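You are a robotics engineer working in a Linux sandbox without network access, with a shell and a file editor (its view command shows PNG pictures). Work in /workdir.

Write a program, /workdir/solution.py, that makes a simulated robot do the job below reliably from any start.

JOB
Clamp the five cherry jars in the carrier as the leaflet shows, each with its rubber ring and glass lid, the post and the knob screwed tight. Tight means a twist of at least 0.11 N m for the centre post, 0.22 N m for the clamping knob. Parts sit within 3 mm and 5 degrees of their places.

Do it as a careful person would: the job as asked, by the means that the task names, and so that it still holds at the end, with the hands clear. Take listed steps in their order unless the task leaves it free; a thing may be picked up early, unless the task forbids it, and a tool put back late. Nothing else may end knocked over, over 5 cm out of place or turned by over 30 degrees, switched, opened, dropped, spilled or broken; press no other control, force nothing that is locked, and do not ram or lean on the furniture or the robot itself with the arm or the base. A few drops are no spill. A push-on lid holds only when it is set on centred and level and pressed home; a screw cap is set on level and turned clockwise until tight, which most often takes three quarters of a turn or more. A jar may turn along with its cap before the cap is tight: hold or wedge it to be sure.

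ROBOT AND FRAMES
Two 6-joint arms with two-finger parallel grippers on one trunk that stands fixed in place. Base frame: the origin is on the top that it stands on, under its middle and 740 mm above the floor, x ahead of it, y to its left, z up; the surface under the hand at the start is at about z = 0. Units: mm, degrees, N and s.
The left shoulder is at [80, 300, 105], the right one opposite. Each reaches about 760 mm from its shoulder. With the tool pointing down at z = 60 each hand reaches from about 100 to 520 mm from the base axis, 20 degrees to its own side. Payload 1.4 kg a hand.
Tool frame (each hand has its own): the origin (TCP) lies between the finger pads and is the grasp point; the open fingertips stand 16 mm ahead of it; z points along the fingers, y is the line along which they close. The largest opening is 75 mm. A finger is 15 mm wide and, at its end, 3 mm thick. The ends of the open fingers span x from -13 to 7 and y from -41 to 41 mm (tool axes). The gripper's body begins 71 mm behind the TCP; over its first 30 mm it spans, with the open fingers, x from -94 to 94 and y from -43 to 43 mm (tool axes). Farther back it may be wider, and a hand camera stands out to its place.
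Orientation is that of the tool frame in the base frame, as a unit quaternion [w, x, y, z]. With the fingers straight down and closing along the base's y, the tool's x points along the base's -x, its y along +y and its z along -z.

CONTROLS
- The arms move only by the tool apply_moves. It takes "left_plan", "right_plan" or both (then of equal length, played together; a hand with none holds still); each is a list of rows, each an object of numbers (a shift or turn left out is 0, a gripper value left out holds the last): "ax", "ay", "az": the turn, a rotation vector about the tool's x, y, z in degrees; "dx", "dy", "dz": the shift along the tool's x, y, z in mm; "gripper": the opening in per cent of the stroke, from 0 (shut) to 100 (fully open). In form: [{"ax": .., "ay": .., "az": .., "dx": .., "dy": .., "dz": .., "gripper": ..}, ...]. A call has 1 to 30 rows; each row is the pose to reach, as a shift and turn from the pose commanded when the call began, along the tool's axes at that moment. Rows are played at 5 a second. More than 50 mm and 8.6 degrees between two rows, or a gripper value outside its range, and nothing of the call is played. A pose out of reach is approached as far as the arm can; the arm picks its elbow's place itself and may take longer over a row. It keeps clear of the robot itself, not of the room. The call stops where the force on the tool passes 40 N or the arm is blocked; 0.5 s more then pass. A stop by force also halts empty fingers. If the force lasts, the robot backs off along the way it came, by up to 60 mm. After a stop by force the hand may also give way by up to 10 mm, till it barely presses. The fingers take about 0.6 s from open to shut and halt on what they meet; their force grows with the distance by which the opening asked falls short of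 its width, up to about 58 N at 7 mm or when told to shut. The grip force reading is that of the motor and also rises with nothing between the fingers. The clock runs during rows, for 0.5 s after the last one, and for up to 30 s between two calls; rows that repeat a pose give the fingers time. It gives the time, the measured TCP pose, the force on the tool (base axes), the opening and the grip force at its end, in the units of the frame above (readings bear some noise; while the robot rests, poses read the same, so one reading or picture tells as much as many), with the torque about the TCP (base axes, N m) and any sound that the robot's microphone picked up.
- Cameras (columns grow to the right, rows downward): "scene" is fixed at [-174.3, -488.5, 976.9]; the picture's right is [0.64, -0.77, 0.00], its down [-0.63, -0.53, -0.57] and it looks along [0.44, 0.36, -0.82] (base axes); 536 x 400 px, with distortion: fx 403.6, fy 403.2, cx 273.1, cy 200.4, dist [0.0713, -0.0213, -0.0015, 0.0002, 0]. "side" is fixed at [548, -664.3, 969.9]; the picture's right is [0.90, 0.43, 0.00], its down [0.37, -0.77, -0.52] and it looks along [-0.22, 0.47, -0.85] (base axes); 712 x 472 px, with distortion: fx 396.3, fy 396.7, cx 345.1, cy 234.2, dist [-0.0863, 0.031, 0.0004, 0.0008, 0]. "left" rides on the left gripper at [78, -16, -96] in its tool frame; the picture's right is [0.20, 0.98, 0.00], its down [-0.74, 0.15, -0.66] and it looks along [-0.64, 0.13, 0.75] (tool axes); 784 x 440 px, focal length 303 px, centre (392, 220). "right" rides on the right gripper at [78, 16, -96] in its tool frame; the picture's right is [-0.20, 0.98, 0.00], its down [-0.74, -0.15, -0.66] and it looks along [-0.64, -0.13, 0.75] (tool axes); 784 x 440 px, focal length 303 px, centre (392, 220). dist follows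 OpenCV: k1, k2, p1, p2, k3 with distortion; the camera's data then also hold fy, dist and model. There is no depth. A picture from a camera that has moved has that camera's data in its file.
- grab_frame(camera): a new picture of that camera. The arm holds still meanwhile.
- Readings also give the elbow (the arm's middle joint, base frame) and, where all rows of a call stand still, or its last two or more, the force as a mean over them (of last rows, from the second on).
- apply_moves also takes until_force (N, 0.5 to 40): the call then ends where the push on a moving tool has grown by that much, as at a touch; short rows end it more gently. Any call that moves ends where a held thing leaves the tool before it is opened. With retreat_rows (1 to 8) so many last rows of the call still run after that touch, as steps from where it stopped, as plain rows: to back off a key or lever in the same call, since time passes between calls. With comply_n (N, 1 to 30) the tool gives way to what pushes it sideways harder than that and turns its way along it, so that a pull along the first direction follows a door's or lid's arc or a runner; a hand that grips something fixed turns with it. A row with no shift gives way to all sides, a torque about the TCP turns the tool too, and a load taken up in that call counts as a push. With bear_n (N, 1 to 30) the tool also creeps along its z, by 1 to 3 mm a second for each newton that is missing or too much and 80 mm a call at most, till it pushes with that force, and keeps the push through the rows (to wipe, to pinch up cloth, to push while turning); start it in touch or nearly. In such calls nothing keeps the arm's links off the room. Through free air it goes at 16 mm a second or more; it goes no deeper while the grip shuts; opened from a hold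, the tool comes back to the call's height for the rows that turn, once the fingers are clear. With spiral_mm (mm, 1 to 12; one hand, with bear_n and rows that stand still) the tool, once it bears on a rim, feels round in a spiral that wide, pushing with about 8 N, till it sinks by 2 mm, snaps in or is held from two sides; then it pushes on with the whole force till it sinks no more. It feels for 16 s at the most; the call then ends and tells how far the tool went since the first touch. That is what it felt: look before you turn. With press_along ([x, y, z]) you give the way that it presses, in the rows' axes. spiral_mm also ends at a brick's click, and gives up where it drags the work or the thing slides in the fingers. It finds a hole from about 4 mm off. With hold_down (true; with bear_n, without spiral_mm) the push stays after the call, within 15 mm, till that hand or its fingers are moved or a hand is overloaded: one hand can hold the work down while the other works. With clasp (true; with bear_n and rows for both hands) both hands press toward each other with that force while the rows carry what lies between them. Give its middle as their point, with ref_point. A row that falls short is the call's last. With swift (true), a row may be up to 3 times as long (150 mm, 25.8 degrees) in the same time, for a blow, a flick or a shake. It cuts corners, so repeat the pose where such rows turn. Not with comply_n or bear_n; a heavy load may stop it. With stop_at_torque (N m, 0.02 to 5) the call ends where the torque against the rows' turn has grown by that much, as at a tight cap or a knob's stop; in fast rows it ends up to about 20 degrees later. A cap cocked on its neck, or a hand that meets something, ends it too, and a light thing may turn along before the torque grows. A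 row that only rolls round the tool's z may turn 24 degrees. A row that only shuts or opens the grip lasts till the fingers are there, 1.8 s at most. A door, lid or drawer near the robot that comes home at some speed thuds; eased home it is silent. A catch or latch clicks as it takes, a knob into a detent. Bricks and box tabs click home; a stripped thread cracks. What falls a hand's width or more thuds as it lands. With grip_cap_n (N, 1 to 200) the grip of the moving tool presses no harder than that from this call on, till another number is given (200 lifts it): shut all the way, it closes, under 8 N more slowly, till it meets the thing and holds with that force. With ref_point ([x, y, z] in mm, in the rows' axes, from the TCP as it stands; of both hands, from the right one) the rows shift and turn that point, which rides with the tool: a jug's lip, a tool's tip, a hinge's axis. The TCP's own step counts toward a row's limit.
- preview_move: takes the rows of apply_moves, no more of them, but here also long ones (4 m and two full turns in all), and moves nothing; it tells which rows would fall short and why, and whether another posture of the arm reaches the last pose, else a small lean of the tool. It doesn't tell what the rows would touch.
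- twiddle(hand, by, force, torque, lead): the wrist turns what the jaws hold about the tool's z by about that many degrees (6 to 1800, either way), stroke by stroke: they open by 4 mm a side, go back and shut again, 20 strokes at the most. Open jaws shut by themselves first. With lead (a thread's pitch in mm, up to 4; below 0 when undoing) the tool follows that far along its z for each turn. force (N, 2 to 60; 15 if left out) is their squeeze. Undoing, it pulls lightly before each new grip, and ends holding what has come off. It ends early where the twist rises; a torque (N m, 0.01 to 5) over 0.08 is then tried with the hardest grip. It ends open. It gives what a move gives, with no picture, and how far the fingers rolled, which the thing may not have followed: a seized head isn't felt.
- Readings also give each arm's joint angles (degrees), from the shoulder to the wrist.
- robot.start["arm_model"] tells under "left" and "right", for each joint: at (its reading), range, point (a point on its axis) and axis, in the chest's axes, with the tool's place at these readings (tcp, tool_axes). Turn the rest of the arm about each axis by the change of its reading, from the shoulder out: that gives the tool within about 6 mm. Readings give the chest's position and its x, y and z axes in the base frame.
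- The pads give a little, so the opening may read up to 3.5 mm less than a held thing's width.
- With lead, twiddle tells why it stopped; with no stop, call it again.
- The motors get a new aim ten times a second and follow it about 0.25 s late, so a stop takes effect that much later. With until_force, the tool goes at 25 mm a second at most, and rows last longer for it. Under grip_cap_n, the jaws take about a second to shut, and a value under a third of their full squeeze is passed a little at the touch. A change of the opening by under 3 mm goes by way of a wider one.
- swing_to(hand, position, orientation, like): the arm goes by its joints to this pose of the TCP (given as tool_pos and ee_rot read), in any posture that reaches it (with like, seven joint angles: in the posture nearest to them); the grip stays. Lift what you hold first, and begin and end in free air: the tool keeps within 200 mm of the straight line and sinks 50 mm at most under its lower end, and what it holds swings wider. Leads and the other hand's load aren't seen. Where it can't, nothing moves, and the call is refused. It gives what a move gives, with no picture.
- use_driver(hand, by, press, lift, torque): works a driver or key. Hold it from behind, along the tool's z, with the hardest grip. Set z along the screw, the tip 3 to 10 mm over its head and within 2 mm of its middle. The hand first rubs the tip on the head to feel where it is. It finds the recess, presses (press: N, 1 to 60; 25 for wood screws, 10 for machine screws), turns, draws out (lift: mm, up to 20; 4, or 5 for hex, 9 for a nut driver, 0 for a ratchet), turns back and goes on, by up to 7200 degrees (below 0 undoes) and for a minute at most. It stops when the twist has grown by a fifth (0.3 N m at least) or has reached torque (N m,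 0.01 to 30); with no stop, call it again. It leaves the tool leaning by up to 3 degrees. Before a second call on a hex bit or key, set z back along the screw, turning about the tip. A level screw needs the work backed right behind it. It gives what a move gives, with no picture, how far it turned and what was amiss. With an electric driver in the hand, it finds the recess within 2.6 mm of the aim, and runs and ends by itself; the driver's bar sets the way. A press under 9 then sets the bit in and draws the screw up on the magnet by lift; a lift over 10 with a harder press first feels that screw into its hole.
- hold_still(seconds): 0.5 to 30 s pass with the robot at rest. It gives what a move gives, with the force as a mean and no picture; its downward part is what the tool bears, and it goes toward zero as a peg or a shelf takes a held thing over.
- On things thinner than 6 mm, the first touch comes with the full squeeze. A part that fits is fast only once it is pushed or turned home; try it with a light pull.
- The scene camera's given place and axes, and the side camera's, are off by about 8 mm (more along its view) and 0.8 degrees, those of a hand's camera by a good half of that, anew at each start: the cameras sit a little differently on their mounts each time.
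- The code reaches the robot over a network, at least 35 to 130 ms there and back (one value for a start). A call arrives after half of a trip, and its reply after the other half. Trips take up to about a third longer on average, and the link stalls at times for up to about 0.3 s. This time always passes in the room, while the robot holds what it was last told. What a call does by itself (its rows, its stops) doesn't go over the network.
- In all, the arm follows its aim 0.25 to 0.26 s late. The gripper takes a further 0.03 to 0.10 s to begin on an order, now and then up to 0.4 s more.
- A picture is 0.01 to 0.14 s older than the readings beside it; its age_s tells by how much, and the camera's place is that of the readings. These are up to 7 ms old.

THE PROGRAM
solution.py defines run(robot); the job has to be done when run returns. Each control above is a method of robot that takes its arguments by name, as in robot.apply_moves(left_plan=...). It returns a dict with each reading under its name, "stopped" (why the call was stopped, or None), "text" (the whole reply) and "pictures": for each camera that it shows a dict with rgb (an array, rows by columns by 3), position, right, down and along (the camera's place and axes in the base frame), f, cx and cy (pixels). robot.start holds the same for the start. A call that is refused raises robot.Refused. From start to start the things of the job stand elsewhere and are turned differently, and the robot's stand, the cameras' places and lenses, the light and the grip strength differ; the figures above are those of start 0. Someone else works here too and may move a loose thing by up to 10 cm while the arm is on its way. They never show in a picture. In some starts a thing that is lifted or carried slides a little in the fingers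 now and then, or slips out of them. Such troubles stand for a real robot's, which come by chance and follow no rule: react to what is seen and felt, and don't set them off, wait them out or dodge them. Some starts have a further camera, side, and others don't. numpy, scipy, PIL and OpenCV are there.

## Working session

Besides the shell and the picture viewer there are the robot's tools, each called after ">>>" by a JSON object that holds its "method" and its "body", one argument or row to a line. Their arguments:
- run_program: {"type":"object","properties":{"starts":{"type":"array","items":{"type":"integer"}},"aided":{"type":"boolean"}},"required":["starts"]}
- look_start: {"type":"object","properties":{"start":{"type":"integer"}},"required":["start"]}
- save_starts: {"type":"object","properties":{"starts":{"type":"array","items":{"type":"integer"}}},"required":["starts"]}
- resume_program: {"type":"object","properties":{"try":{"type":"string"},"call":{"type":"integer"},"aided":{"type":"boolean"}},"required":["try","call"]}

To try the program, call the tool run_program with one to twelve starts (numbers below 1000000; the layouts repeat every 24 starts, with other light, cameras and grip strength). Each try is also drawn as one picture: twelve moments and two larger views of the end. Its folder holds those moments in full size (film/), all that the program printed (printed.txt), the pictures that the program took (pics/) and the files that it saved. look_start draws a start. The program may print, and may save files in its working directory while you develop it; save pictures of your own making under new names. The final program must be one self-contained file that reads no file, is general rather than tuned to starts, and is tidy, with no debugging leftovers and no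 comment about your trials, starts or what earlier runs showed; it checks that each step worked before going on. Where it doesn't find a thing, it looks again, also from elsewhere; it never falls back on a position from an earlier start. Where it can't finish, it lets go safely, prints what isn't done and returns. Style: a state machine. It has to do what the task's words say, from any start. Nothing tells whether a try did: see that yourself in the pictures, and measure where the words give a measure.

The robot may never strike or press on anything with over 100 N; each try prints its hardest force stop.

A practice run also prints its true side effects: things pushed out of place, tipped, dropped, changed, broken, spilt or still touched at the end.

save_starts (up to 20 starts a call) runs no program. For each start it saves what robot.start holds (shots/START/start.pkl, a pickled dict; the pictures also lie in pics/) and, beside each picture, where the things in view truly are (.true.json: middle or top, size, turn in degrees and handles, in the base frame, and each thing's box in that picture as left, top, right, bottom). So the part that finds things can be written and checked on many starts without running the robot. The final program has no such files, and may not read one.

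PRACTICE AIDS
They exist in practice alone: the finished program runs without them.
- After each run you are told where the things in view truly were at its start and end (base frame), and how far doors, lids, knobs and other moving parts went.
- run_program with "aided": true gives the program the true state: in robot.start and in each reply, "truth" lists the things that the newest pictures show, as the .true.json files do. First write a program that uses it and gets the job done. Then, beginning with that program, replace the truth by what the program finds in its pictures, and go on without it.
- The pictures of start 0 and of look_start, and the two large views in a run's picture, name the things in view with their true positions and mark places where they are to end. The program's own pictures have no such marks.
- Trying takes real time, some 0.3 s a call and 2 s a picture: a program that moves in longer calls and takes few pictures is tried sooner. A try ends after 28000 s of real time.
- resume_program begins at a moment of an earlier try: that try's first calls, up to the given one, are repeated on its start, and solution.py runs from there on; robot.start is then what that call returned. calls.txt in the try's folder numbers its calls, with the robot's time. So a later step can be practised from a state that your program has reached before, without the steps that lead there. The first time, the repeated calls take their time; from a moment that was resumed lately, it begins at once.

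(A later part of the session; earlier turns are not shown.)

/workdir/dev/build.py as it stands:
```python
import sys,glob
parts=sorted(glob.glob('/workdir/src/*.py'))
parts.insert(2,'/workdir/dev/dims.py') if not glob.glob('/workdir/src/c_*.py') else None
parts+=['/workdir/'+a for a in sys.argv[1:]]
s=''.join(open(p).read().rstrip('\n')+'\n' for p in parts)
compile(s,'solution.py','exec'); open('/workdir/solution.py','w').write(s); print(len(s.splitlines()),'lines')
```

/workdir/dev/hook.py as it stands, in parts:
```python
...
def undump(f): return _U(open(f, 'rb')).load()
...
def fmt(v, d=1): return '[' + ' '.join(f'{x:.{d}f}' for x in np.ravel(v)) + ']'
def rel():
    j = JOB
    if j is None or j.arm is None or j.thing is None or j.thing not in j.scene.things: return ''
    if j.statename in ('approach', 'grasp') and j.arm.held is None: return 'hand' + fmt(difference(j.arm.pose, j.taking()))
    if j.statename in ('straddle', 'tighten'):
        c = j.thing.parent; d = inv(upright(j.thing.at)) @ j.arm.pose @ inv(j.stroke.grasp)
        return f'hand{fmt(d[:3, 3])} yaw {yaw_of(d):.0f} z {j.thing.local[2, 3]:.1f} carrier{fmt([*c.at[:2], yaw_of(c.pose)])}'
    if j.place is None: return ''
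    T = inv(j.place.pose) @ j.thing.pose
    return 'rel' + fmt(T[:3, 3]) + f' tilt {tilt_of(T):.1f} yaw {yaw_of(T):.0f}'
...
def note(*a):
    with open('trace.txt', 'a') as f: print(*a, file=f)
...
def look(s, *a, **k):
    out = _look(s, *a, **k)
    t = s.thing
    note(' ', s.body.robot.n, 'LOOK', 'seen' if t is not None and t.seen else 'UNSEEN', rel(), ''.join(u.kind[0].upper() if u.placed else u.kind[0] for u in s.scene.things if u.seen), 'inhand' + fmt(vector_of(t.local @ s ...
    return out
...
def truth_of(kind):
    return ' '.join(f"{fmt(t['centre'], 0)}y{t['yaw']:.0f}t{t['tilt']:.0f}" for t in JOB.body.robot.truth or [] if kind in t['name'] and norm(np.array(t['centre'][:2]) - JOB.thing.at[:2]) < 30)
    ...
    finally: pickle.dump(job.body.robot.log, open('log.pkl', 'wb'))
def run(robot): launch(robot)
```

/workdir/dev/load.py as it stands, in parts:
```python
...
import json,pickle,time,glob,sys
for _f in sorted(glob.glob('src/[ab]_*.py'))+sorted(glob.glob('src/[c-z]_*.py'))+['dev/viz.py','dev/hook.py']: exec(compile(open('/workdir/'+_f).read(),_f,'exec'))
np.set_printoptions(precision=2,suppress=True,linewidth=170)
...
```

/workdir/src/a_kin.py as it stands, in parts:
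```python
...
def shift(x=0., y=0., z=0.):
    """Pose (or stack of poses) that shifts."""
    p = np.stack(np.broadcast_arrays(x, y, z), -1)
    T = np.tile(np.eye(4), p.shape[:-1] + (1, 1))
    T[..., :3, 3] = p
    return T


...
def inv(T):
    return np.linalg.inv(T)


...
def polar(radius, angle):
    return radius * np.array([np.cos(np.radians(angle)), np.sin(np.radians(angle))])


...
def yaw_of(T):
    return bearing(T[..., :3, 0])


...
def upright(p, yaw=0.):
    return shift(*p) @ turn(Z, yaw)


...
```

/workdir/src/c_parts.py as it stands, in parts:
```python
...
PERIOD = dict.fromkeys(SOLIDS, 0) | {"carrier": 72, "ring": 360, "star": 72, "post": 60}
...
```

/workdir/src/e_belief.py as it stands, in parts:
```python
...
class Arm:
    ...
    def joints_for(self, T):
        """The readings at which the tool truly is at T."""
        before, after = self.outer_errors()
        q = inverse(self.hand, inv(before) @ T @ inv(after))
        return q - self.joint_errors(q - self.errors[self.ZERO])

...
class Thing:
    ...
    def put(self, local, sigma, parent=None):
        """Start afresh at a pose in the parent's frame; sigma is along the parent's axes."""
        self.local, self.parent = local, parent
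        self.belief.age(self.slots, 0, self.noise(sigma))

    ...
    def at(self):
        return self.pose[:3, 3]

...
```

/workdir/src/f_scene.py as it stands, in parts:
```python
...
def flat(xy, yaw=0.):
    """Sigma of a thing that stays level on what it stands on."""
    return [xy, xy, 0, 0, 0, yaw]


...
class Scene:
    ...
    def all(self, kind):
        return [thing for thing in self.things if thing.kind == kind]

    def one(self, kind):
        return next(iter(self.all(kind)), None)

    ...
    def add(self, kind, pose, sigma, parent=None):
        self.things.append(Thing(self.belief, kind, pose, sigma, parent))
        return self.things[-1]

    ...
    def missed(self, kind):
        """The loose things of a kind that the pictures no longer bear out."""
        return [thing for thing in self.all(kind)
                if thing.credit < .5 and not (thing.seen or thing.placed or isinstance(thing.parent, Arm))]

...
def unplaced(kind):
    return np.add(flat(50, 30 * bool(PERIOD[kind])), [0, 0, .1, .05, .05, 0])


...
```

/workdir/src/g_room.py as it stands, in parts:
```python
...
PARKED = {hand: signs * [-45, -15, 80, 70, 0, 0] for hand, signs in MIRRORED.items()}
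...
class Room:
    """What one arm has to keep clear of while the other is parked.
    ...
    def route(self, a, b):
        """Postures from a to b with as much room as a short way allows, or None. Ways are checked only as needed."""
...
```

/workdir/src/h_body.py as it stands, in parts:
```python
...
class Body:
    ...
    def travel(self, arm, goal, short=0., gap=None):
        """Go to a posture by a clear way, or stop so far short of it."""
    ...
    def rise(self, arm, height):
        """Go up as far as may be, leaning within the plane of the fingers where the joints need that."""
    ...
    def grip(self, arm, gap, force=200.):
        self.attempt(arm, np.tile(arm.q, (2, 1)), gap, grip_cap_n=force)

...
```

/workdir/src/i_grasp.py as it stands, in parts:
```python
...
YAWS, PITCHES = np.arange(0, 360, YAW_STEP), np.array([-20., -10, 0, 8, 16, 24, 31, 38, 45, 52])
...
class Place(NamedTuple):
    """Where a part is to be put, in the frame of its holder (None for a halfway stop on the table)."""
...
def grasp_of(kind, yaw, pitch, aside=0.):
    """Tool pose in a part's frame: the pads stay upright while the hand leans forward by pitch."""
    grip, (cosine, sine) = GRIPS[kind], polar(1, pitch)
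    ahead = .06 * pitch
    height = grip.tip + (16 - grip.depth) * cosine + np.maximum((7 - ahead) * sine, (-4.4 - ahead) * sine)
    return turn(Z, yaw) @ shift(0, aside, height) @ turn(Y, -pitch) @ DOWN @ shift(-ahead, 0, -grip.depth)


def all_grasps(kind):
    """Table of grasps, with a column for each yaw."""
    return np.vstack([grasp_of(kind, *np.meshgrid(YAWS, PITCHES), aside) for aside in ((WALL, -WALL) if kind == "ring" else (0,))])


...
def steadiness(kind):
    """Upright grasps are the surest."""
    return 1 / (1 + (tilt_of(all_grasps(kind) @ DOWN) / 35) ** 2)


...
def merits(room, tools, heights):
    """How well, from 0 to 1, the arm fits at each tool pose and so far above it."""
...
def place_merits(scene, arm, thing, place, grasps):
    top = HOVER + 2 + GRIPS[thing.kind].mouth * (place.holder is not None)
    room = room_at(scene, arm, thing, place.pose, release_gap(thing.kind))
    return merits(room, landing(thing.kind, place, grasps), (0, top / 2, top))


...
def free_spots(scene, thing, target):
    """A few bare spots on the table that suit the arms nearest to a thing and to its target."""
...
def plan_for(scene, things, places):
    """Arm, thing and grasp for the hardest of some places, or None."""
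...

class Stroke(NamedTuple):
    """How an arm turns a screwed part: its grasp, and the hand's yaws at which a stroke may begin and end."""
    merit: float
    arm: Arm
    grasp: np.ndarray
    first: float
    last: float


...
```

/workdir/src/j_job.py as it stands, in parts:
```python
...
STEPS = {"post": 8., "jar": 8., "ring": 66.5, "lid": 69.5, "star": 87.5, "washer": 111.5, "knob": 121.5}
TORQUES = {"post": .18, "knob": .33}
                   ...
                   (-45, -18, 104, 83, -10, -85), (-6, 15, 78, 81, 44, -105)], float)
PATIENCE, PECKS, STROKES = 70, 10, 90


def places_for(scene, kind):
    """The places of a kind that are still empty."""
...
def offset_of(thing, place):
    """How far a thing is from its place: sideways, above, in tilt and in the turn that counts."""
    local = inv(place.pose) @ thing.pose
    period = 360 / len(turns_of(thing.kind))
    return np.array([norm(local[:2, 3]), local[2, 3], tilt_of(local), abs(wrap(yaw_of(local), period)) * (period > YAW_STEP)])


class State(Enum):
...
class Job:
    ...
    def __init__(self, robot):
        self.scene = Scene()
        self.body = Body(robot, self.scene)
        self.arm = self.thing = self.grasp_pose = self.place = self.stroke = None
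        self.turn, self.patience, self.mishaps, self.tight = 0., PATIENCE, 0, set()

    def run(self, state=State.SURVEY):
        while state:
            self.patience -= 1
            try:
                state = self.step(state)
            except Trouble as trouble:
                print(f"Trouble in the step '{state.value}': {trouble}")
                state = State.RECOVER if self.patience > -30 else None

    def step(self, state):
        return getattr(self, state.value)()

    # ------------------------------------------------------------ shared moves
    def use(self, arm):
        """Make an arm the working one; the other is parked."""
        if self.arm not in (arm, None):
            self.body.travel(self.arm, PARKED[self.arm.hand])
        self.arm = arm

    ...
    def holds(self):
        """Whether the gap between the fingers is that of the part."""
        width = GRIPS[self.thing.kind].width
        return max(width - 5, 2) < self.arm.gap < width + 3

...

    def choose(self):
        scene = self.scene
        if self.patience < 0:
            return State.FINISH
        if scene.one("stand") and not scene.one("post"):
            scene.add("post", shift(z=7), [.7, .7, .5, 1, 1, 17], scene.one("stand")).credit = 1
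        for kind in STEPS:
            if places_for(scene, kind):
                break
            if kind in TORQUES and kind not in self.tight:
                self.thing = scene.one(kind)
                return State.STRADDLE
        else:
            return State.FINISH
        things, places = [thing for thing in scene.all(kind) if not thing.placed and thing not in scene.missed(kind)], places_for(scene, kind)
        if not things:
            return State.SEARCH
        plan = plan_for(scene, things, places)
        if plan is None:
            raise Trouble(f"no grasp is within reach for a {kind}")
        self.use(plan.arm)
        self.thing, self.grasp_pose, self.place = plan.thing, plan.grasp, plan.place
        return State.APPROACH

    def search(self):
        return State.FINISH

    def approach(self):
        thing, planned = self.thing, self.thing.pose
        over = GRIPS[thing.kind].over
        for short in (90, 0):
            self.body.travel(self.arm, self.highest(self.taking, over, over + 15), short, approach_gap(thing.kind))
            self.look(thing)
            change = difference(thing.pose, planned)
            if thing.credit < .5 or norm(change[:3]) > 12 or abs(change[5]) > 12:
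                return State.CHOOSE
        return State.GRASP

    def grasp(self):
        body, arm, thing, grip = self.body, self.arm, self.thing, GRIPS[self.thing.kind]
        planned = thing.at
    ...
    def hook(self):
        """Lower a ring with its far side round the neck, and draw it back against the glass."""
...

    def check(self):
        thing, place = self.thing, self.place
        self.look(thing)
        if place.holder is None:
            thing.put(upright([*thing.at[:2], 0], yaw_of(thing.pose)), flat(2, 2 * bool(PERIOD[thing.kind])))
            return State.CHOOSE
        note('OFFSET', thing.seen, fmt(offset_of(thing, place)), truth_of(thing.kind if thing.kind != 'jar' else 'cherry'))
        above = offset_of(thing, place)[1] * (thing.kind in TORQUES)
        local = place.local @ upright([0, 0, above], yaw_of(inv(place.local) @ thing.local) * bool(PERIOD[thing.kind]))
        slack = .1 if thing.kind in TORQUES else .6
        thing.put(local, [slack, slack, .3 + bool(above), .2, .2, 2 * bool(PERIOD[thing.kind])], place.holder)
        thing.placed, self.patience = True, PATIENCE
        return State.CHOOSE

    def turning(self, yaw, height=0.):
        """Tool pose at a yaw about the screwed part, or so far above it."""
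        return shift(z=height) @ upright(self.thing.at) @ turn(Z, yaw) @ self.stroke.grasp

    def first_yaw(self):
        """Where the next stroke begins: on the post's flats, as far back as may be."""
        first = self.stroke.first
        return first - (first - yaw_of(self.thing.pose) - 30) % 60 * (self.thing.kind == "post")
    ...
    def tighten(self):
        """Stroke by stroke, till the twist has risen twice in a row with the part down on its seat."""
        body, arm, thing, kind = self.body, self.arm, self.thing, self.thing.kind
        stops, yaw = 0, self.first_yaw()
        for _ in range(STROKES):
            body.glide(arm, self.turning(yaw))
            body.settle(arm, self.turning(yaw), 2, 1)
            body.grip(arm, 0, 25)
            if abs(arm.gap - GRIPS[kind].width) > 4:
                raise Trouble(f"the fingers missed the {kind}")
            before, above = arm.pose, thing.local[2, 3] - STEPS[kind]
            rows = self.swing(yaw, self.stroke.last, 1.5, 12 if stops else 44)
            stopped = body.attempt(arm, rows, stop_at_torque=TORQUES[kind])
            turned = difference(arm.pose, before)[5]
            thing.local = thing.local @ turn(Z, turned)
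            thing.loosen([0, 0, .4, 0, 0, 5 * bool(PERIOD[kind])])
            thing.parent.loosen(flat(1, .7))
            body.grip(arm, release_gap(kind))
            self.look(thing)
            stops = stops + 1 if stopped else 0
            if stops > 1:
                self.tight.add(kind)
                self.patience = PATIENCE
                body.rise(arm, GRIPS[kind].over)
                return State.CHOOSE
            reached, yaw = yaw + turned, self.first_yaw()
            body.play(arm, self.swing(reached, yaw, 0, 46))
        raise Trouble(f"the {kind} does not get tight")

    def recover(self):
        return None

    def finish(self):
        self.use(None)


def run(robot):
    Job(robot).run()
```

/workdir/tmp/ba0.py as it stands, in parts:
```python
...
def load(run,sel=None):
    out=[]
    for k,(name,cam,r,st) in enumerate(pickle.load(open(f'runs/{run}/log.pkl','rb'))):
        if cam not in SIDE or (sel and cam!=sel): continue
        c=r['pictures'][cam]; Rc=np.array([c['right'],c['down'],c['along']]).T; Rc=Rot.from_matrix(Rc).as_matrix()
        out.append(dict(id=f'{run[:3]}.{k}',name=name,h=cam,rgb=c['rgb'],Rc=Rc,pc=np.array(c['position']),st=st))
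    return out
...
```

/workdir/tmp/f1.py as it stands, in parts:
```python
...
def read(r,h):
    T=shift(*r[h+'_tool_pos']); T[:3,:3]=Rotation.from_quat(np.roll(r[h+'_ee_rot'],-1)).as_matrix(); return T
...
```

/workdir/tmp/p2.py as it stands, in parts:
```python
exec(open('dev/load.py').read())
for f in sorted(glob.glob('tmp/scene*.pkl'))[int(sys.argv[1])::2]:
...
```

```bash
cd /workdir && python - <<'EOF'
import re
p='src/j_job.py'; s=open(p).read()

s=s.replace('''PATIENCE, PECKS, STROKES = 70, 10, 90
''','''LOOKOUTS = [(x, y) for y in (0, 200, -200, 400, -400) for x in (220, 400)] + [(120, 140), (120, -140)]
PATIENCE, PECKS, STROKES = 90, 10, 90
''')
s=s.replace('''        self.turn, self.patience, self.mishaps, self.tight = 0., PATIENCE, 0, set()
''','''        self.turn, self.patience, self.mishaps, self.searches, self.tight = 0., PATIENCE, 0, 0, set()
''')
s=s.replace('''                state = State.RECOVER if self.patience > -30 else None
''','''                state = State.RECOVER if self.patience > -30 else None
        for kind in STEPS:
            if not self.scene.one("carrier") or places_for(self.scene, kind) or kind in TORQUES.keys() - self.tight:
                print(f"Not done: {kind}")
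''')

a=s.index('    def choose(self):'); b=s.index('    def approach(self):')
s=s[:a]+'''    def choose(self):
        """Find the first step that is not done, and a way to do it."""
        scene = self.scene
        if self.patience < 0:
            return State.FINISH
        if scene.one("stand") and not scene.one("post"):
            scene.add("post", shift(z=7), [.7, .7, .5, 1, 1, 17], scene.one("stand")).credit = 1
        self.thing = scene.one("carrier")
        if self.thing is None or scene.missed("carrier"):
            return State.SEARCH
        for kind in STEPS:
            places = places_for(scene, kind)
            if places:
                break
            if kind in TORQUES and kind not in self.tight:
                self.thing = scene.one(kind)
                return State.STRADDLE
        else:
            return State.FINISH
        things = [thing for thing in scene.all(kind) if not thing.placed and thing not in scene.missed(kind)]
        if not things:
            self.thing = next(iter(scene.missed(kind)), None)
            return State.SEARCH
        for thing in things:
            if any(thing.parent is place.holder for place in places):
                things, places = [thing], [min(places, key=lambda place: offset_of(thing, place)[0])]
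                break
        plan = plan_for(scene, things, places)
        if plan is None:
            self.thing = things[0]
            return State.SEARCH
        self.use(plan.arm)
        self.thing, self.grasp_pose, self.place = plan.thing, plan.grasp, plan.place
        return State.APPROACH

    def search(self):
        """Look from one more place: round where the thing was last, then all over the table."""
        spots = LOOKOUTS
        if self.thing:
            spots = [self.thing.at[:2] + polar(60 * bool(i), 120 * i) for i in range(4)] + spots
        arm, posture = lookout(self.scene, spots[self.searches % len(spots)], 137 * self.searches)
        self.searches += 1
        self.use(arm)
        self.body.travel(arm, posture)
        self.look(*[self.thing] * bool(self.thing))
        return State.CHOOSE

'''+s[b:]

a=s.index('    def check(self):'); b=s.index('    def turning(self')
s=s[:a]+'''    def check(self):
        """See that the part sits in its place; if it does not, it is still to be done."""
        thing, place = self.thing, self.place
        self.look(thing)
        if not thing.seen:
            self.body.rise(self.arm, 35)
            self.look(thing)
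        if place.holder is None:
            thing.put(upright([*thing.at[:2], 0], yaw_of(thing.pose)), flat(2, 2 * bool(PERIOD[thing.kind])))
            return State.CHOOSE
        note('OFFSET', thing.seen, fmt(offset_of(thing, place)), truth_of(thing.kind if thing.kind != 'jar' else 'cherry'))
        above = offset_of(thing, place)[1] * (thing.kind in TORQUES)
        if (offset_of(thing, place) > [4, 3.5 + above, 8, 12]).any():
            return State.CHOOSE
        local = place.local @ upright([0, 0, above], yaw_of(inv(place.local) @ thing.local) * bool(PERIOD[thing.kind]))
        slack = .1 if thing.kind in TORQUES else .6
        thing.put(local, [slack, slack, .3 + bool(above), .2, .2, 2 * bool(PERIOD[thing.kind])], place.holder)
        thing.placed, self.patience, self.searches = True, PATIENCE, 0
        return State.CHOOSE

'''+s[b:]

s=s.replace('''            before, above = arm.pose, thing.local[2, 3] - STEPS[kind]
''','''            before = arm.pose
''')
s=s.replace('''            stops = stops + 1 if stopped else 0
''','''            stops = stops + 1 if stopped and "torque" in stopped else 0
''')
a=s.index('    def recover(self):'); b=s.index('def run(robot):')
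s=s[:a]+'''    def recover(self):
        """Get clear; go on with the part if it is still in the hand, else let go and see how things stand."""
        body, arm, thing = self.body, self.arm, self.thing
        if arm is None:
            return State.FINISH
        self.mishaps += 1
        if arm.held and self.holds():
            body.rise(arm, self.mouth + 12 if offset_of(thing, self.place)[0] < 20 else 12)
            self.look(thing)
            if self.mishaps > 2 or self.patience < 0:
                self.place = halfway_stop(self.scene, arm, thing) or self.place
            return State.CARRY
        body.grip(arm, arm.gap + 10)
        if arm.held:
            arm.held, thing.credit = None, 0
            thing.put(upright([*thing.at[:2], 0], yaw_of(thing.pose)), unplaced(thing.kind))
        body.rise(arm, 45)
        self.look()
        return State.CHOOSE

    def finish(self):
        self.use(None)


'''+s[b:]
open(p,'w').write(s)

p='src/i_grasp.py'; s=open(p).read()
s=s.replace('''class Stroke(NamedTuple):''','''def halfway_stop(scene, arm, thing):
    """The best spot on the table to put a thing down as it is held, or None."""
    places = [Place(None, upright(spot, yaw)) for spot in free_spots(scene, thing, scene.one("carrier").at) for yaw in YAWS[::5]]
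    worth = [place_merits(scene, arm, thing, place, inv(thing.local)) for place in places]
    return places[np.argmax(worth)] if any(worth) else None


def lookout(scene, spot, yaw):
    """Arm and posture that show a spot on the table from above, if may be with the hand at this yaw."""
    tools = shift(*spot) @ all_grasps("jar") @ shift(z=-130)
    liking = steadiness("jar") * (2 + np.cos(np.radians(YAWS - yaw)))
    tables = {arm: merits(Room(scene, arm), tools, [0]) * liking for arm in scene.arms.values()}
    arm = max(tables, key=lambda arm: tables[arm].max())
    return arm, arm.joints_for(tools.reshape(-1, 4, 4)[tables[arm].argmax()])


class Stroke(NamedTuple):''')
open(p,'w').write(s)

p='dev/hook.py'; s=open(p).read()
s=s.replace("if j.place is None: return ''","if j.place is None or j.statename == 'search': return ''")
open(p,'w').write(s)
EOF
python dev/build.py dev/hook.py && cat > tmp/p4.py <<'EOF'
exec(open('dev/load.py').read())
sc=undump('tmp/scene24.pkl')
for a in sc.arms.values(): a.q=PARKED[a.hand]
for i,sp in enumerate(LOOKOUTS):
    t=time.time(); a,q=lookout(sc,sp,137*i); print(sp,a.hand,q,round(time.time()-t,1), Room(sc,a).route(a.q,q) is not None)
a=sc.arms['left']; t=sc.all('jar')[0]; t.put(inv(grasp_of('jar',0.,0.)),[1]*6,a); a.held=t
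t0=time.time(); print(halfway_stop(sc,a,t),time.time()-t0)
EOF
timeout 300 python tmp/p4.py
```

```text
2037 lines
(220, 0) right [62.71 12.79 75.5  80.29  1.   29.87] 0.1 True
(400, 0) right [  59.81   23.17   70.21   76.75   17.07 -103.58] 0.1 True
(220, 200) left [-28.53 -30.55 112.74  79.61   6.77  20.44] 0.1 True
(400, 200) left [-21.68   7.86  82.48  75.83 -11.69 -49.87] 0.1 True
(220, -200) left [-69.81  38.05  41.74  73.85  10.64  21.05] 0.0 True
(400, -200) right [20.45  5.91 85.17 73.44  9.03 44.12] 0.1 True
(220, 400) left [ 28.54 -29.35 112.16  79.73  -7.64 -28.45] 0.0 True
(400, 400) left [  2.43   5.66  87.88  79.75  -9.05 110.07] 0.1 True
(220, -400) right [-40.82 -30.55 112.81  79.43  -7.19 -23.08] 0.0 True
(400, -400) right [  -2.9     4.56   89.59   78.58    8.46 -108.44] 0.0 True
(120, 140) left [-73.3  -33.94 113.96  80.25   0.79  -2.04] 0.0 True
(120, -140) right [ 73.26 -34.41 114.13  79.83  -2.11   4.8 ] 0.0 True
Place(holder=None, local=array([[  0.31,   0.95,   0.  , 150.  ],
       [ -0.95,   0.31,   0.  , 100.  ],
       [  0.  ,   0.  ,   1.  ,   0.  ],
       [  0.  ,   0.  ,   0.  ,   1.  ]])) 0.17878007888793945
```

>>> {"method": "run_program", "body": {
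  "starts": [24,27,33,37],
  "aided": true
}}

```text
start 24: the program ran to its end; ended at 567 s after 325 calls; force stops 0; side effects: pj jar is still touched; picture: runs/019_start24/film.png
truly, at the start (base frame, mm): jar carrier middle [302.0, -48.0, 11.0], turned -80.0 degrees; cherry jar middle [366.0, 282.0, 38.0], turned 0.0 degrees; rubber ring middle [513.0, 394.0, 18.0], turned 176.0 degrees; glass lid middle [184.0, -499.0, 7.0], turned 73.0 degrees; cherry jar middle [248.0, 194.0, 38.0], turned 130.0 degrees; rubber ring middle [507.0, 314.0, 18.0], turned 176.0 degrees; glass lid middle [162.0, -372.0, 7.0], turned -24.0 degrees; cherry jar middle [692.0, 243.0, 38.0], turned -174.0 degrees; rubber ring middle [501.0, 234.0, 18.0], turned 176.0 degrees; glass lid middle [648.0, -426.0, 7.0], turned 36.0 degrees; cherry jar middle [180.0, 327.0, 38.0], turned -131.0 degrees; rubber ring middle [496.0, 154.0, 18.0], turned 176.0 degrees; glass lid middle [150.0, -226.0, 7.0], turned 71.0 degrees; cherry jar middle [196.0, 428.0, 38.0], turned 43.0 degrees; rubber ring middle [490.0, 75.0, 18.0], turned 176.0 degrees; glass lid middle [275.0, -353.0, 7.0], turned -73.0 degrees
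truly, at the end (base frame, mm): jar carrier middle [302.0, -48.0, 11.0], turned -80.0 degrees; cherry jar middle [256.0, -95.0, 46.0], turned 90.0 degrees; rubber ring middle [513.0, 394.0, 18.0], turned 176.0 degrees; glass lid middle [184.0, -499.0, 7.0], turned 73.0 degrees; cherry jar middle [363.0, -39.0, 245.0], turned -148.0 degrees; rubber ring middle [507.0, 314.0, 18.0], turned 176.0 degrees; glass lid middle [162.0, -372.0, 7.0], turned -24.0 degrees; cherry jar middle [692.0, 243.0, 38.0], turned -174.0 degrees; rubber ring middle [501.0, 234.0, 18.0], turned 176.0 degrees; glass lid middle [648.0, -426.0, 7.0], turned 36.0 degrees; cherry jar middle [180.0, 327.0, 38.0], turned -131.0 degrees; rubber ring middle [496.0, 154.0, 18.0], turned 176.0 degrees; glass lid middle [150.0, -226.0, 7.0], turned 71.0 degrees; cherry jar middle [196.0, 428.0, 38.0], turned 43.0 degrees; rubber ring middle [490.0, 75.0, 18.0], turned 176.0 degrees; glass lid middle [275.0, -353.0, 7.0], turned -73.0 degrees
no clear way
Trouble in the step 'carry': there is no clear way
Trouble in the step 'carry': there is no clear way
Trouble in the step 'carry': there is no clear way
Trouble in the step 'carry': there is no clear way
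Trouble in the step 'carry': there is no clear way
Trouble in the step 'carry': there is no clear way
Trouble in the step 'carry': there is no clear way
Trouble in the step 'carry': there is no clear way
Trouble in the step 'carry': there is no clear way
Trouble in the step 'carry': there is no clear way
Trouble in the step 'carry': there is no clear way
Trouble in the step 'carry': there is no clear way
Trouble in the step 'carry': there is no clear way
Trouble in the step 'carry': there is no clear way
Trouble in the step 'carry': there is no clear way
Trouble in the step 'carry': there is no clear way
Trouble in the step 'carry': there is no clear way
Trouble in the step 'carry': there is no clear way
Trouble in the step 'carry': there is no clear way
Trouble in the step 'carry': there is no clear way
Trouble in the step 'carry': there is no clear way
Trouble in the step 'carry': there is no clear way
Trouble in the step 'carry': there is no clear way
Trouble in the step 'carry': there is no clear way
Trouble in the step 'carry': there is no clear way
Trouble in the step 'carry': there is no clear way
Trouble in the step 'carry': there is no clear way
Trouble in the step 'carry': there is no clear way
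Trouble in the step 'carry': there is no clear way
Trouble in the step 'carry': there is no clear way
Trouble in the step 'carry': there is no clear way
Trouble in the step 'carry': there is no clear way
Trouble in the step 'carry': there is no clear way
Trouble in the step 'carry': there is no clear way
Trouble in the step 'carry': there is no clear way
Trouble in the step 'carry': there is no clear way
Trouble in the step 'carry': there is no clear way
Trouble in the step 'carry': there is no clear way
Trouble in the step 'carry': there is no clear way
Trouble in the step 'carry': there is no clear way
Trouble in the step 'carry': there is no clear way
Trouble in the step 'carry': there is no clear way
Trouble in the step 'carry': there is no clear way
Trouble in the step 'carry': there is no clear way
Trouble in the step 'carry': there is no clear way
Trouble in the step 'carry': there is no clear way
Trouble in the step 'carry': there is no clear way
Not done: jar
Not done: ring
Not done: lid
Not done: star
Not done: washer
Not done: knob

start 27: the program ran to its end; ended at 728 s after 375 calls; force stops 0; side effects: pj jar is still touched; picture: runs/019_start27/film.png
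truly, at the start (base frame, mm): jar carrier middle [200.0, -98.0, 11.0], turned 96.0 degrees; cherry jar middle [182.0, 85.0, 38.0], turned 93.0 degrees; rubber ring middle [423.0, 326.0, 18.0], turned 176.0 degrees; glass lid middle [317.0, -538.0, 7.0], turned -46.0 degrees; cherry jar middle [284.0, 166.0, 38.0], turned 177.0 degrees; rubber ring middle [418.0, 246.0, 18.0], turned 176.0 degrees; glass lid middle [572.0, -601.0, 7.0], turned -96.0 degrees; cherry jar middle [283.0, 79.0, 38.0], turned -80.0 degrees; rubber ring middle [413.0, 166.0, 18.0], turned 176.0 degrees; glass lid middle [286.0, -433.0, 7.0], turned -105.0 degrees; cherry jar middle [83.0, 135.0, 38.0], turned 37.0 degrees; rubber ring middle [407.0, 86.0, 18.0], turned 176.0 degrees; glass lid middle [329.0, -295.0, 7.0], turned -54.0 degrees; cherry jar middle [282.0, 353.0, 38.0], turned -113.0 degrees; rubber ring middle [402.0, 6.0, 18.0], turned 176.0 degrees; glass lid middle [371.0, -163.0, 7.0], turned -109.0 degrees
truly, at the end (base frame, mm): jar carrier middle [200.0, -98.0, 11.0], turned 96.0 degrees; cherry jar middle [136.0, -105.0, 46.0], turned 91.0 degrees; rubber ring middle [423.0, 326.0, 18.0], turned 176.0 degrees; glass lid middle [317.0, -538.0, 7.0], turned -46.0 degrees; cherry jar middle [284.0, 165.0, 105.0], turned 176.0 degrees; rubber ring middle [418.0, 246.0, 18.0], turned 176.0 degrees; glass lid middle [572.0, -601.0, 7.0], turned -96.0 degrees; cherry jar middle [249.0, -55.0, 46.0], turned 24.0 degrees; rubber ring middle [413.0, 166.0, 18.0], turned 176.0 degrees; glass lid middle [286.0, -433.0, 7.0], turned -105.0 degrees; cherry jar middle [186.0, -162.0, 46.0], turned -15.0 degrees; rubber ring middle [407.0, 86.0, 18.0], turned 176.0 degrees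; glass lid middle [329.0, -295.0, 7.0], turned -54.0 degrees; cherry jar middle [282.0, 353.0, 38.0], turned -113.0 degrees; rubber ring middle [402.0, 6.0, 18.0], turned 176.0 degrees; glass lid middle [371.0, -163.0, 7.0], turned -109.0 degrees
no clear way
Trouble in the step 'carry': there is no clear way
Trouble in the step 'carry': there is no clear way
Trouble in the step 'carry': there is no clear way
Trouble in the step 'carry': there is no clear way
Trouble in the step 'carry': there is no clear way
Trouble in the step 'carry': there is no clear way
Trouble in the step 'carry': there is no clear way
Trouble in the step 'carry': there is no clear way
Trouble in the step 'carry': there is no clear way
Trouble in the step 'carry': there is no clear way
Trouble in the step 'carry': there is no clear way
Trouble in the step 'carry': there is no clear way
Trouble in the step 'carry': there is no clear way
Trouble in the step 'carry': there is no clear way
Trouble in the step 'carry': there is no clear way
Trouble in the step 'carry': there is no clear way
Trouble in the step 'carry': there is no clear way
Trouble in the step 'carry': there is no clear way
Trouble in the step 'carry': there is no clear way
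Trouble in the step 'carry': there is no clear way
Trouble in the step 'carry': there is no clear way
Trouble in the step 'carry': there is no clear way
Trouble in the step 'carry': there is no clear way
Trouble in the step 'carry': there is no clear way
Trouble in the step 'carry': there is no clear way
Trouble in the step 'carry': there is no clear way
Trouble in the step 'carry': there is no clear way
Trouble in the step 'carry': there is no clear way
Trouble in the step 'carry': there is no clear way
Trouble in the step 'carry': there is no clear way
Trouble in the step 'carry': there is no clear way
Trouble in the step 'carry': there is no clear way
Trouble in the step 'carry': there is no clear way
Trouble in the step 'carry': there is no clear way
Trouble in the step 'carry': there is no clear way
Trouble in the step 'carry': there is no clear way
Trouble in the step 'carry': there is no clear way
Trouble in the step 'carry': there is no clear way
Trouble in the step 'carry': there is no clear way
Trouble in the step 'carry': there is no clear way
Trouble in the step 'carry': there is no clear way
Trouble in the step 'carry': there is no clear way
Trouble in the step 'carry': there is no clear way
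Trouble in the step 'carry': there is no clear way
Trouble in the step 'carry': there is no clear way
Trouble in the step 'carry': there is no clear way
Trouble in the step 'carry': there is no clear way
Not done: jar
Not done: ring
Not done: lid
Not done: star
Not done: washer
Not done: knob

start 33: the program ran to its end; ended at 3305 s after 2411 calls; force stops 0; side effects: none; picture: runs/019_start33/film.png
truly, at the start (base frame, mm): jar carrier middle [325.0, 50.0, 11.0], turned -90.0 degrees; cherry jar middle [126.0, 168.0, 38.0], turned -33.0 degrees; rubber ring middle [467.0, 485.0, 18.0], turned -175.0 degrees; glass lid middle [288.0, -297.0, 7.0], turned 110.0 degrees; cherry jar middle [145.0, 6.0, 38.0], turned -73.0 degrees; rubber ring middle [474.0, 406.0, 18.0], turned -175.0 degrees; glass lid middle [240.0, -129.0, 7.0], turned -31.0 degrees; cherry jar middle [299.0, 470.0, 38.0], turned 126.0 degrees; rubber ring middle [480.0, 326.0, 18.0], turned -175.0 degrees; glass lid middle [255.0, -416.0, 7.0], turned -123.0 degrees; cherry jar middle [239.0, 221.0, 38.0], turned 130.0 degrees; rubber ring middle [487.0, 246.0, 18.0], turned -175.0 degrees; glass lid middle [363.0, -190.0, 7.0], turned -112.0 degrees; cherry jar middle [385.0, 255.0, 38.0], turned -19.0 degrees; rubber ring middle [493.0, 166.0, 18.0], turned -175.0 degrees; glass lid middle [530.0, -406.0, 7.0], turned 82.0 degrees
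truly, at the end (base frame, mm): jar carrier middle [326.0, 50.0, 11.0], turned -90.0 degrees; cherry jar middle [345.0, -12.0, 46.0], turned -63.0 degrees; rubber ring middle [347.0, -17.0, 75.0], turned -73.0 degrees; glass lid middle [272.0, 14.0, 83.0], turned -55.0 degrees; cherry jar middle [272.0, 13.0, 46.0], turned -152.0 degrees; rubber ring middle [269.0, 11.0, 75.0], turned -145.0 degrees; glass lid middle [390.0, 51.0, 83.0], turned 28.0 degrees; cherry jar middle [272.0, 90.0, 46.0], turned -111.0 degrees; rubber ring middle [347.0, 118.0, 75.0], turned 73.0 degrees; glass lid middle [345.0, -12.0, 83.0], turned 14.0 degrees; cherry jar middle [391.0, 51.0, 46.0], turned 167.0 degrees; rubber ring middle [269.0, 93.0, 75.0], turned 143.0 degrees; glass lid middle [346.0, 113.0, 83.0], turned -104.0 degrees; cherry jar middle [346.0, 114.0, 46.0], turned 169.0 degrees; rubber ring middle [396.0, 50.0, 75.0], turned 0.0 degrees; glass lid middle [272.0, 89.0, 83.0], turned -162.0 degrees
Trouble in the step 'tighten': a move was refused: row 7 steps farther than a row can; nothing moved
Trouble in the step 'tighten': a move was refused: row 7 steps farther than a row can; nothing moved
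Trouble in the step 'tighten': a move was refused: row 7 steps farther than a row can; nothing moved
Trouble in the step 'seat': the jar does not go on
Trouble in the step 'seat': the jar does not go on
Trouble in the step 'seat': the jar does not go on
Trouble in the step 'seat': the jar does not go on
Trouble in the step 'seat': the jar does not go on
Trouble in the step 'seat': the jar does not go on
Trouble in the step 'seat': the star does not go on
Trouble in the step 'seat': the star does not go on
Trouble in the step 'seat': the knob does not go on
Trouble in the step 'seat': the knob does not go on
Trouble in the step 'seat': the knob does not go on
Trouble in the step 'seat': the knob does not go on
Trouble in the step 'seat': the knob does not go on
Trouble in the step 'seat': the knob does not go on
Trouble in the step 'seat': the knob does not go on
Trouble in the step 'seat': the knob does not go on
Trouble in the step 'seat': the knob does not go on
Trouble in the step 'seat': the knob does not go on
Trouble in the step 'seat': the knob does not go on
Trouble in the step 'seat': the knob does not go on
Trouble in the step 'seat': the knob does not go on
Trouble in the step 'seat': the knob does not go on
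Trouble in the step 'seat': the knob does not go on
Trouble in the step 'seat': the knob does not go on
Trouble in the step 'seat': the knob does not go on
Trouble in the step 'seat': the knob does not go on
Not done: knob

start 37: the program ran to its end; ended at 1881 s after 1436 calls; force stops 0; side effects: none; picture: runs/019_start37/film.png
truly, at the start (base frame, mm): jar carrier middle [258.0, -276.0, 11.0], turned -96.0 degrees; cherry jar middle [278.0, 11.0, 38.0], turned 148.0 degrees; rubber ring middle [413.0, 145.0, 18.0], turned -179.0 degrees; glass lid middle [194.0, -471.0, 7.0], turned -114.0 degrees; cherry jar middle [112.0, -102.0, 38.0], turned 98.0 degrees; rubber ring middle [415.0, 65.0, 18.0], turned -179.0 degrees; glass lid middle [304.0, -558.0, 7.0], turned -85.0 degrees; cherry jar middle [174.0, 12.0, 38.0], turned 105.0 degrees; rubber ring middle [417.0, -15.0, 18.0], turned -179.0 degrees; glass lid middle [142.0, -726.0, 7.0], turned 69.0 degrees; cherry jar middle [267.0, 191.0, 38.0], turned -89.0 degrees; rubber ring middle [419.0, -95.0, 18.0], turned -179.0 degrees; glass lid middle [2.0, -478.0, 7.0], turned 90.0 degrees; cherry jar middle [532.0, 13.0, 38.0], turned 141.0 degrees; rubber ring middle [421.0, -175.0, 18.0], turned -179.0 degrees; glass lid middle [244.0, -656.0, 7.0], turned 179.0 degrees
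truly, at the end (base frame, mm): jar carrier middle [257.0, -277.0, 11.0], turned -96.0 degrees; cherry jar middle [209.0, -233.0, 46.0], turned -74.0 degrees; rubber ring middle [413.0, 145.0, 18.0], turned -179.0 degrees; glass lid middle [194.0, -471.0, 7.0], turned -114.0 degrees; cherry jar middle [199.0, -309.0, 46.0], turned -54.0 degrees; rubber ring middle [415.0, 65.0, 18.0], turned -179.0 degrees; glass lid middle [304.0, -558.0, 7.0], turned -85.0 degrees; cherry jar middle [272.0, -341.0, 46.0], turned 77.0 degrees; rubber ring middle [417.0, -15.0, 18.0], turned -179.0 degrees; glass lid middle [142.0, -726.0, 7.0], turned 69.0 degrees; cherry jar middle [322.0, -283.0, 46.0], turned -87.0 degrees; rubber ring middle [419.0, -95.0, 18.0], turned -179.0 degrees; glass lid middle [2.0, -478.0, 7.0], turned 90.0 degrees; cherry jar middle [244.0, -3.0, 28.0], turned 135.0 degrees; rubber ring middle [421.0, -175.0, 18.0], turned -179.0 degrees; glass lid middle [244.0, -656.0, 7.0], turned 179.0 degrees
Trouble in the step 'tighten': a move was refused: row 7 steps farther than a row can; nothing moved
Trouble in the step 'tighten': a move was refused: row 7 steps farther than a row can; nothing moved
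Trouble in the step 'tighten': a move was refused: row 7 steps farther than a row can; nothing moved
Trouble in the step 'tighten': a move was refused: row 7 steps farther than a row can; nothing moved
Trouble in the step 'tighten': a move was refused: row 7 steps farther than a row can; nothing moved
Trouble in the step 'tighten': a move was refused: row 7 steps farther than a row can; nothing moved
Trouble in the step 'tighten': a move was refused: row 7 steps farther than a row can; nothing moved
Trouble in the step 'seat': the jar does not go on
Trouble in the step 'seat': the jar does not go on
Trouble in the step 'seat': the jar does not go on
Trouble in the step 'seat': the jar does not go on
Trouble in the step 'seat': the jar does not go on
Trouble in the step 'seat': the jar does not go on
Trouble in the step 'seat': the jar does not go on
Trouble in the step 'seat': the jar does not go on
Trouble in the step 'seat': the jar does not go on
Not done: jar
Not done: ring
Not done: lid
Not done: star
Not done: washer
Not done: knob
```

```bash
cd /workdir && for s in 24 27; do echo == $s; grep -n "TROUBLE" runs/019_start$s/trace.txt | head -3; n=$(grep -n "TROUBLE there is no" runs/019_start$s/trace.txt | head -1 | cut -d: -f1); sed -n "$((n-14)),$((n+8))p" runs/019_start$s/trace.txt | cut -c1-200; done
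```

```text
== 24
97:TROUBLE a move was refused: row 8 steps farther than a row can; nothing moved
214:TROUBLE there is no clear way
219:TROUBLE there is no clear way
206 CHOOSE   t=403 cpu=46
206 APPROACH jar right at [382 -11 8] pitch 10 -> [371 -36 8] t=403 cpu=46
  207 LOOK seen hand[-2.0 -2.6 65.1 9.1 3.1 -5.5] crjrrjrP 
  208 5r hand[0.5 2.2 63.6 0.8 -0.3 0.4] F[-2 -2 -0] Tz -0.04 gap 75.1/0  
  209 LOOK seen hand[1.9 4.0 60.8 1.8 -1.2 -2.6] crjrrjrP 
209 GRASP jar  t=406 cpu=47
  210 8r hand[-0.7 -0.7 19.5 -0.5 0.1 -0.2] F[-1 -0 0] Tz -0.01 gap 75.1/0  
  211 LOOK seen hand[-0.3 -1.3 19.1 -0.4 0.2 -0.3] crjrrjP 
  212 5r hand[0.0 -0.9 0.5 -0.4 0.1 0.0] F[0 -1 1] Tz -0.01 gap 75.1/0  
  213 LOOK UNSEEN hand[0.4 -0.9 0.5 -0.3 0.1 0.1] crrP 
  214 2r hand[0.2 -0.6 -1.4 -0.3 0.0 0.3] F[2 1 0] Tz -0.01 gap 55.1/39  
  215 5r rel[12.5 20.0 26.2] tilt 24.2 yaw 71 F[2 1 -2] Tz -0.05 gap 55.1/39  
  216 LOOK UNSEEN rel[11.9 19.6 25.4] tilt 24.1 yaw 71 crrjP inhand[-0.8 0.1 -1.2 -0.0 -0.3 0.3]
216 CARRY jar  t=414 cpu=48
TROUBLE there is no clear way
216 RECOVER jar  t=414 cpu=49
  217 4r rel[11.3 20.2 37.6] tilt 24.0 yaw 71 F[1 1 -3] Tz -0.03 gap 55.1/39  
  218 LOOK UNSEEN rel[11.9 19.7 37.5] tilt 24.0 yaw 71 crjP inhand[-0.8 0.1 -1.2 -0.0 -0.3 0.3]
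218 CARRY jar  t=417 cpu=49
TROUBLE there is no clear way
218 RECOVER jar  t=417 cpu=50
  219 4r rel[12.2 19.6 48.8] tilt 24.0 yaw 71 F[-1 -1 -3] Tz -0.01 gap 55.1/39  
  220 LOOK UNSEEN rel[11.6 19.6 48.9] tilt 24.0 yaw 71 crjrP inhand[-0.8 0.1 -1.2 -0.0 -0.3 0.3]
== 27
47:TROUBLE a move was refused: row 7 steps farther than a row can; nothing moved
65:TROUBLE a move was refused: row 7 steps farther than a row can; nothing moved
89:TROUBLE a move was refused: row 7 steps farther than a row can; nothing moved
  295 20r hand[71.4 -61.8 97.8 3.5 -7.8 -0.3] F[-2 -3 -1] Tz 0.03 gap 75.0/0  
  296 LOOK seen hand[70.8 -61.9 98.0 3.6 -7.8 -0.1] crjJwkrrrJP 
  297 5r hand[0.5 -1.1 61.6 -0.1 0.4 -0.0] F[3 3 1] Tz -0.02 gap 75.0/0  
  298 LOOK seen hand[0.2 -1.5 60.7 -0.1 0.4 -0.0] crjJrrr 
298 GRASP jar  t=573 cpu=82
  299 8r hand[0.7 0.1 18.4 -0.2 0.3 -0.2] F[3 4 1] Tz 0.02 gap 75.0/0  
  300 LOOK seen hand[1.2 -0.1 18.4 -0.2 0.4 -0.2] cjrr 
  301 5r hand[-0.5 1.1 1.5 -0.1 0.3 0.1] F[3 4 -1] Tz 0.04 gap 75.0/0  
  302 LOOK seen hand[0.7 0.6 1.2 -0.1 0.3 -0.1] cjr 
  303 3r hand[0.3 -0.7 -0.2 -0.1 0.2 -0.1] F[3 3 0] Tz 0.02 gap 75.0/0  
  304 2r hand[0.2 -0.7 0.3 0.5 -0.1 -0.1] F[2 3 2] Tz 0.03 gap 55.1/36  
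  305 5r rel[141.5 -183.1 16.9] tilt 0.8 yaw -114 F[-3 -4 -4] Tz 0.03 gap 55.1/36  
  306 LOOK seen rel[140.3 -183.7 18.0] tilt 1.1 yaw -114 cjJrrr inhand[0.4 0.0 -0.6 0.2 -0.6 0.1]
306 CARRY jar  t=583 cpu=83
TROUBLE there is no clear way
306 RECOVER jar  t=583 cpu=84
  307 4r rel[140.5 -183.4 29.8] tilt 1.1 yaw -114 F[-2 -4 -4] Tz 0.00 gap 55.1/36  
  308 LOOK seen rel[140.1 -183.4 29.8] tilt 1.1 yaw -114 cjJrrrr inhand[0.4 0.0 -0.7 0.2 -0.6 0.1]
308 CARRY jar  t=585 cpu=84
TROUBLE there is no clear way
308 RECOVER jar  t=585 cpu=85
  309 4r rel[140.3 -183.0 41.7] tilt 1.0 yaw -114 F[-2 -3 -4] Tz 0.01 gap 55.1/36  
  310 LOOK seen rel[140.0 -183.0 41.7] tilt 1.1 yaw -114 cjJrrrr inhand[0.4 0.0 -0.7 0.2 -0.6 0.1]
```

```bash
cd /workdir && grep -v "^ " runs/019_start33/trace.txt | grep -v "CHOOSE\|GRASP\|RELEASE\|CHECK" | cut -c1-150 | awk '{printf "%s; ", $0} /OFFSET/{print ""}' | sed 's/ cpu=[0-9]*//g; s/  */ /g' | cut -c1-700 | head -40
```

```text
0 SURVEY t=0; 44 APPROACH post right at [434 -395 7] pitch 0 -> [328 51 8] t=80; 57 CARRY post t=117; 64 SEAT post t=130; OFFSET True [0.2 5.6 0.4 0.0] ; 
71 STRADDLE post t=138; 76 TIGHTEN post left pitch 0 29..-166 t=150; TROUBLE a move was refused: row 7 steps farther than a row can; nothing moved; 93 RECOVER post t=192; 96 STRADDLE post t=196; 101 TIGHTEN post left pitch 0 29..-166 t=211; TROUBLE a move was refused: row 7 steps farther than a row can; nothing moved; 112 RECOVER post t=238; 115 STRADDLE post t=242; 120 TIGHTEN post left pitch 0 29..-166 t=257; TROUBLE a move was refused: row 7 steps farther than a row can; nothing moved; 125 RECOVER post t=268; 128 STRADDLE post t=271; 133 TIGHTEN post left pitch 0 29..-166 t=286; 157 APPROACH jar left at [296 471 0] pitch 0 -> [274 89 8] t=333; 168 CARRY jar t=350; 175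 SEAT jar t=369; OFFS
184 APPROACH jar left at [267 84 6] pitch 10 -> [274 89 8] t=380; 194 CARRY jar t=391; 199 SEAT jar t=401; TROUBLE the jar does not go on; 264 RECOVER jar t=483; 266 CARRY jar t=484; 271 SEAT jar t=489; TROUBLE the jar does not go on; 339 RECOVER jar t=578; 341 CARRY jar t=580; 346 SEAT jar t=584; TROUBLE the jar does not go on; 415 RECOVER jar t=675; 417 CARRY jar t=676; 423 SEAT jar t=686; 429 APPROACH jar left at [299 489 0] pitch 0 -> [274 89 8] t=692; 441 CARRY jar t=708; 447 SEAT jar t=721; TROUBLE the jar does not go on; 516 RECOVER jar t=807; 518 CARRY jar t=809; 523 SEAT jar t=814; TROUBLE the jar does not go on; 589 RECOVER jar t=895; 591 CARRY jar t=897; 596 SEAT jar t=902; TROUBL
713 APPROACH jar left at [238 220 0] pitch 0 -> [394 51 8] t=1074; 724 CARRY jar t=1094; 730 SEAT jar t=1102; OFFSET True [2.9 2.2 1.8 0.0] [392 49 46]y166t0; 
741 APPROACH jar left at [385 257 0] pitch 0 -> [347 114 8] t=1115; 752 CARRY jar t=1134; 759 SEAT jar t=1148; OFFSET True [0.4 0.8 0.2 0.0] [346 112 46]y169t0; 
767 APPROACH jar left at [126 167 0] pitch 8 -> [349 -12 8] t=1158; 780 CARRY jar t=1176; 786 SEAT jar t=1185; OFFSET True [3.8 -4.9 5.8 0.0] [346 -14 46]y-62t0; 
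795 APPROACH jar left at [148 4 0] pitch 0 -> [275 11 8] t=1195; 806 CARRY jar t=1209; 812 SEAT jar t=1218; OFFSET True [1.9 1.0 0.5 0.0] [273 12 46]y-151t0; 
820 APPROACH ring left at [475 409 16] pitch 0 -> [348 113 75] t=1228; 823 APPROACH ring left at [483 329 16] pitch 0 -> [348 113 75] t=1240; 833 CARRY ring t=1255; 839 HOOK ring t=1265; OFFSET True [0.7 -1.4 0.3 0.7] [348 118 76]y73t0; 
846 APPROACH ring left at [491 250 16] pitch 0 -> [273 88 75] t=1274; 858 CARRY ring t=1293; 864 HOOK ring t=1301; OFFSET True [0.9 -1.4 0.4 0.7] [269 93 76]y143t0; 
871 APPROACH ring left at [476 408 16] pitch 0 -> [275 12 75] t=1310; 873 APPROACH ring left at [477 408 16] pitch 0 -> [275 12 75] t=1316; 883 CARRY ring t=1330; 889 HOOK ring t=1342; OFFSET True [0.4 -0.5 0.3 0.6] [270 10 76]y-144t0; 
896 APPROACH ring left at [468 488 16] pitch 0 -> [349 -13 75] t=1350; 907 CARRY ring t=1367; 913 HOOK ring t=1378; OFFSET True [1.1 -1.2 0.4 1.2] [349 -19 76]y-73t0; 
920 APPROACH ring left at [503 169 16] pitch 0 -> [393 51 75] t=1386; 931 CARRY ring t=1404; 937 HOOK ring t=1416; OFFSET True [1.7 -1.0 0.4 0.2] [398 48 76]y0t0; 
944 APPROACH lid left at [244 -128 -0] pitch 8 -> [393 51 78] t=1424; 955 CARRY lid t=1442; 961 SEAT lid t=1451; OFFSET True [0.3 -2.7 0.1 0.0] [392 49 84]y28t0; 
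970 APPROACH lid right at [263 -416 -0] pitch 8 -> [349 -13 78] t=1466; 983 CARRY lid t=1481; 989 SEAT lid t=1492; OFFSET True [1.0 -1.6 0.2 0.0] [348 -14 84]y14t0; 
999 APPROACH lid right at [294 -296 -0] pitch 0 -> [275 12 78] t=1504; 1010 CARRY lid t=1521; 1016 SEAT lid t=1534; OFFSET True [0.7 -2.7 0.4 0.0] [274 13 84]y-55t0; 
1025 APPROACH lid right at [537 -402 -0] pitch 16 -> [273 89 78] t=1544; 1036 CARRY lid t=1563; 1043 SEAT lid t=1576; OFFSET True [0.6 -2.8 0.2 0.0] [272 89 84]y-162t0; 
1052 APPROACH lid right at [368 -188 -0] pitch 24 -> [347 114 78] t=1586; 1063 CARRY lid t=1601; 1069 SEAT lid t=1610; OFFSET True [0.8 -2.6 0.5 0.0] [347 112 84]y-104t0; 
1078 APPROACH star right at [516 -221 0] pitch 16 -> [327 51 87] t=1620; 1090 CARRY star t=1636; 1096 SEAT star t=1646; TROUBLE the star does not go on; 1162 RECOVER star t=1746; 1164 CARRY star t=1748; 1169 SEAT star t=1752; TROUBLE the star does not go on; 1237 RECOVER star t=1857; 1239 CARRY star t=1859; 1244 SEAT star t=1864; OFFSET True [0.8 3.1 0.2 0.1] ; 
1300 APPROACH washer right at [409 -310 0] pitch 16 -> [327 51 111] t=1946; 1311 CARRY washer t=1963; 1317 SEAT washer t=1974; OFFSET True [0.9 2.9 0.2 0.0] ; 
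1327 APPROACH knob right at [374 -111 -0] pitch 20 -> [327 51 121] t=1986; 1338 CARRY knob t=2002; 1345 SEAT knob t=2018; TROUBLE the knob does not go on; 1390 RECOVER knob t=2071; 1392 CARRY knob t=2073; 1397 SEAT knob t=2077; TROUBLE the knob does not go on; 1440 RECOVER knob t=2127; 1442 CARRY knob t=2128; 1447 SEAT knob t=2133; TROUBLE the knob does not go on; 1489 RECOVER knob t=2182; 1491 CARRY knob t=2184; 1496 SEAT knob t=2189; TROUBLE the knob does not go on; 1542 RECOVER knob t=2243; 1544 CARRY knob t=2245; 1550 SEAT knob t=2256; 1557 APPROACH knob left at [148 23 0] pitch 10 -> [327 51 121] t=2271; 1568 CARRY knob t=2286; 1574 SEAT knob t=2296; TROUBLE the knob does not go on; 161
```

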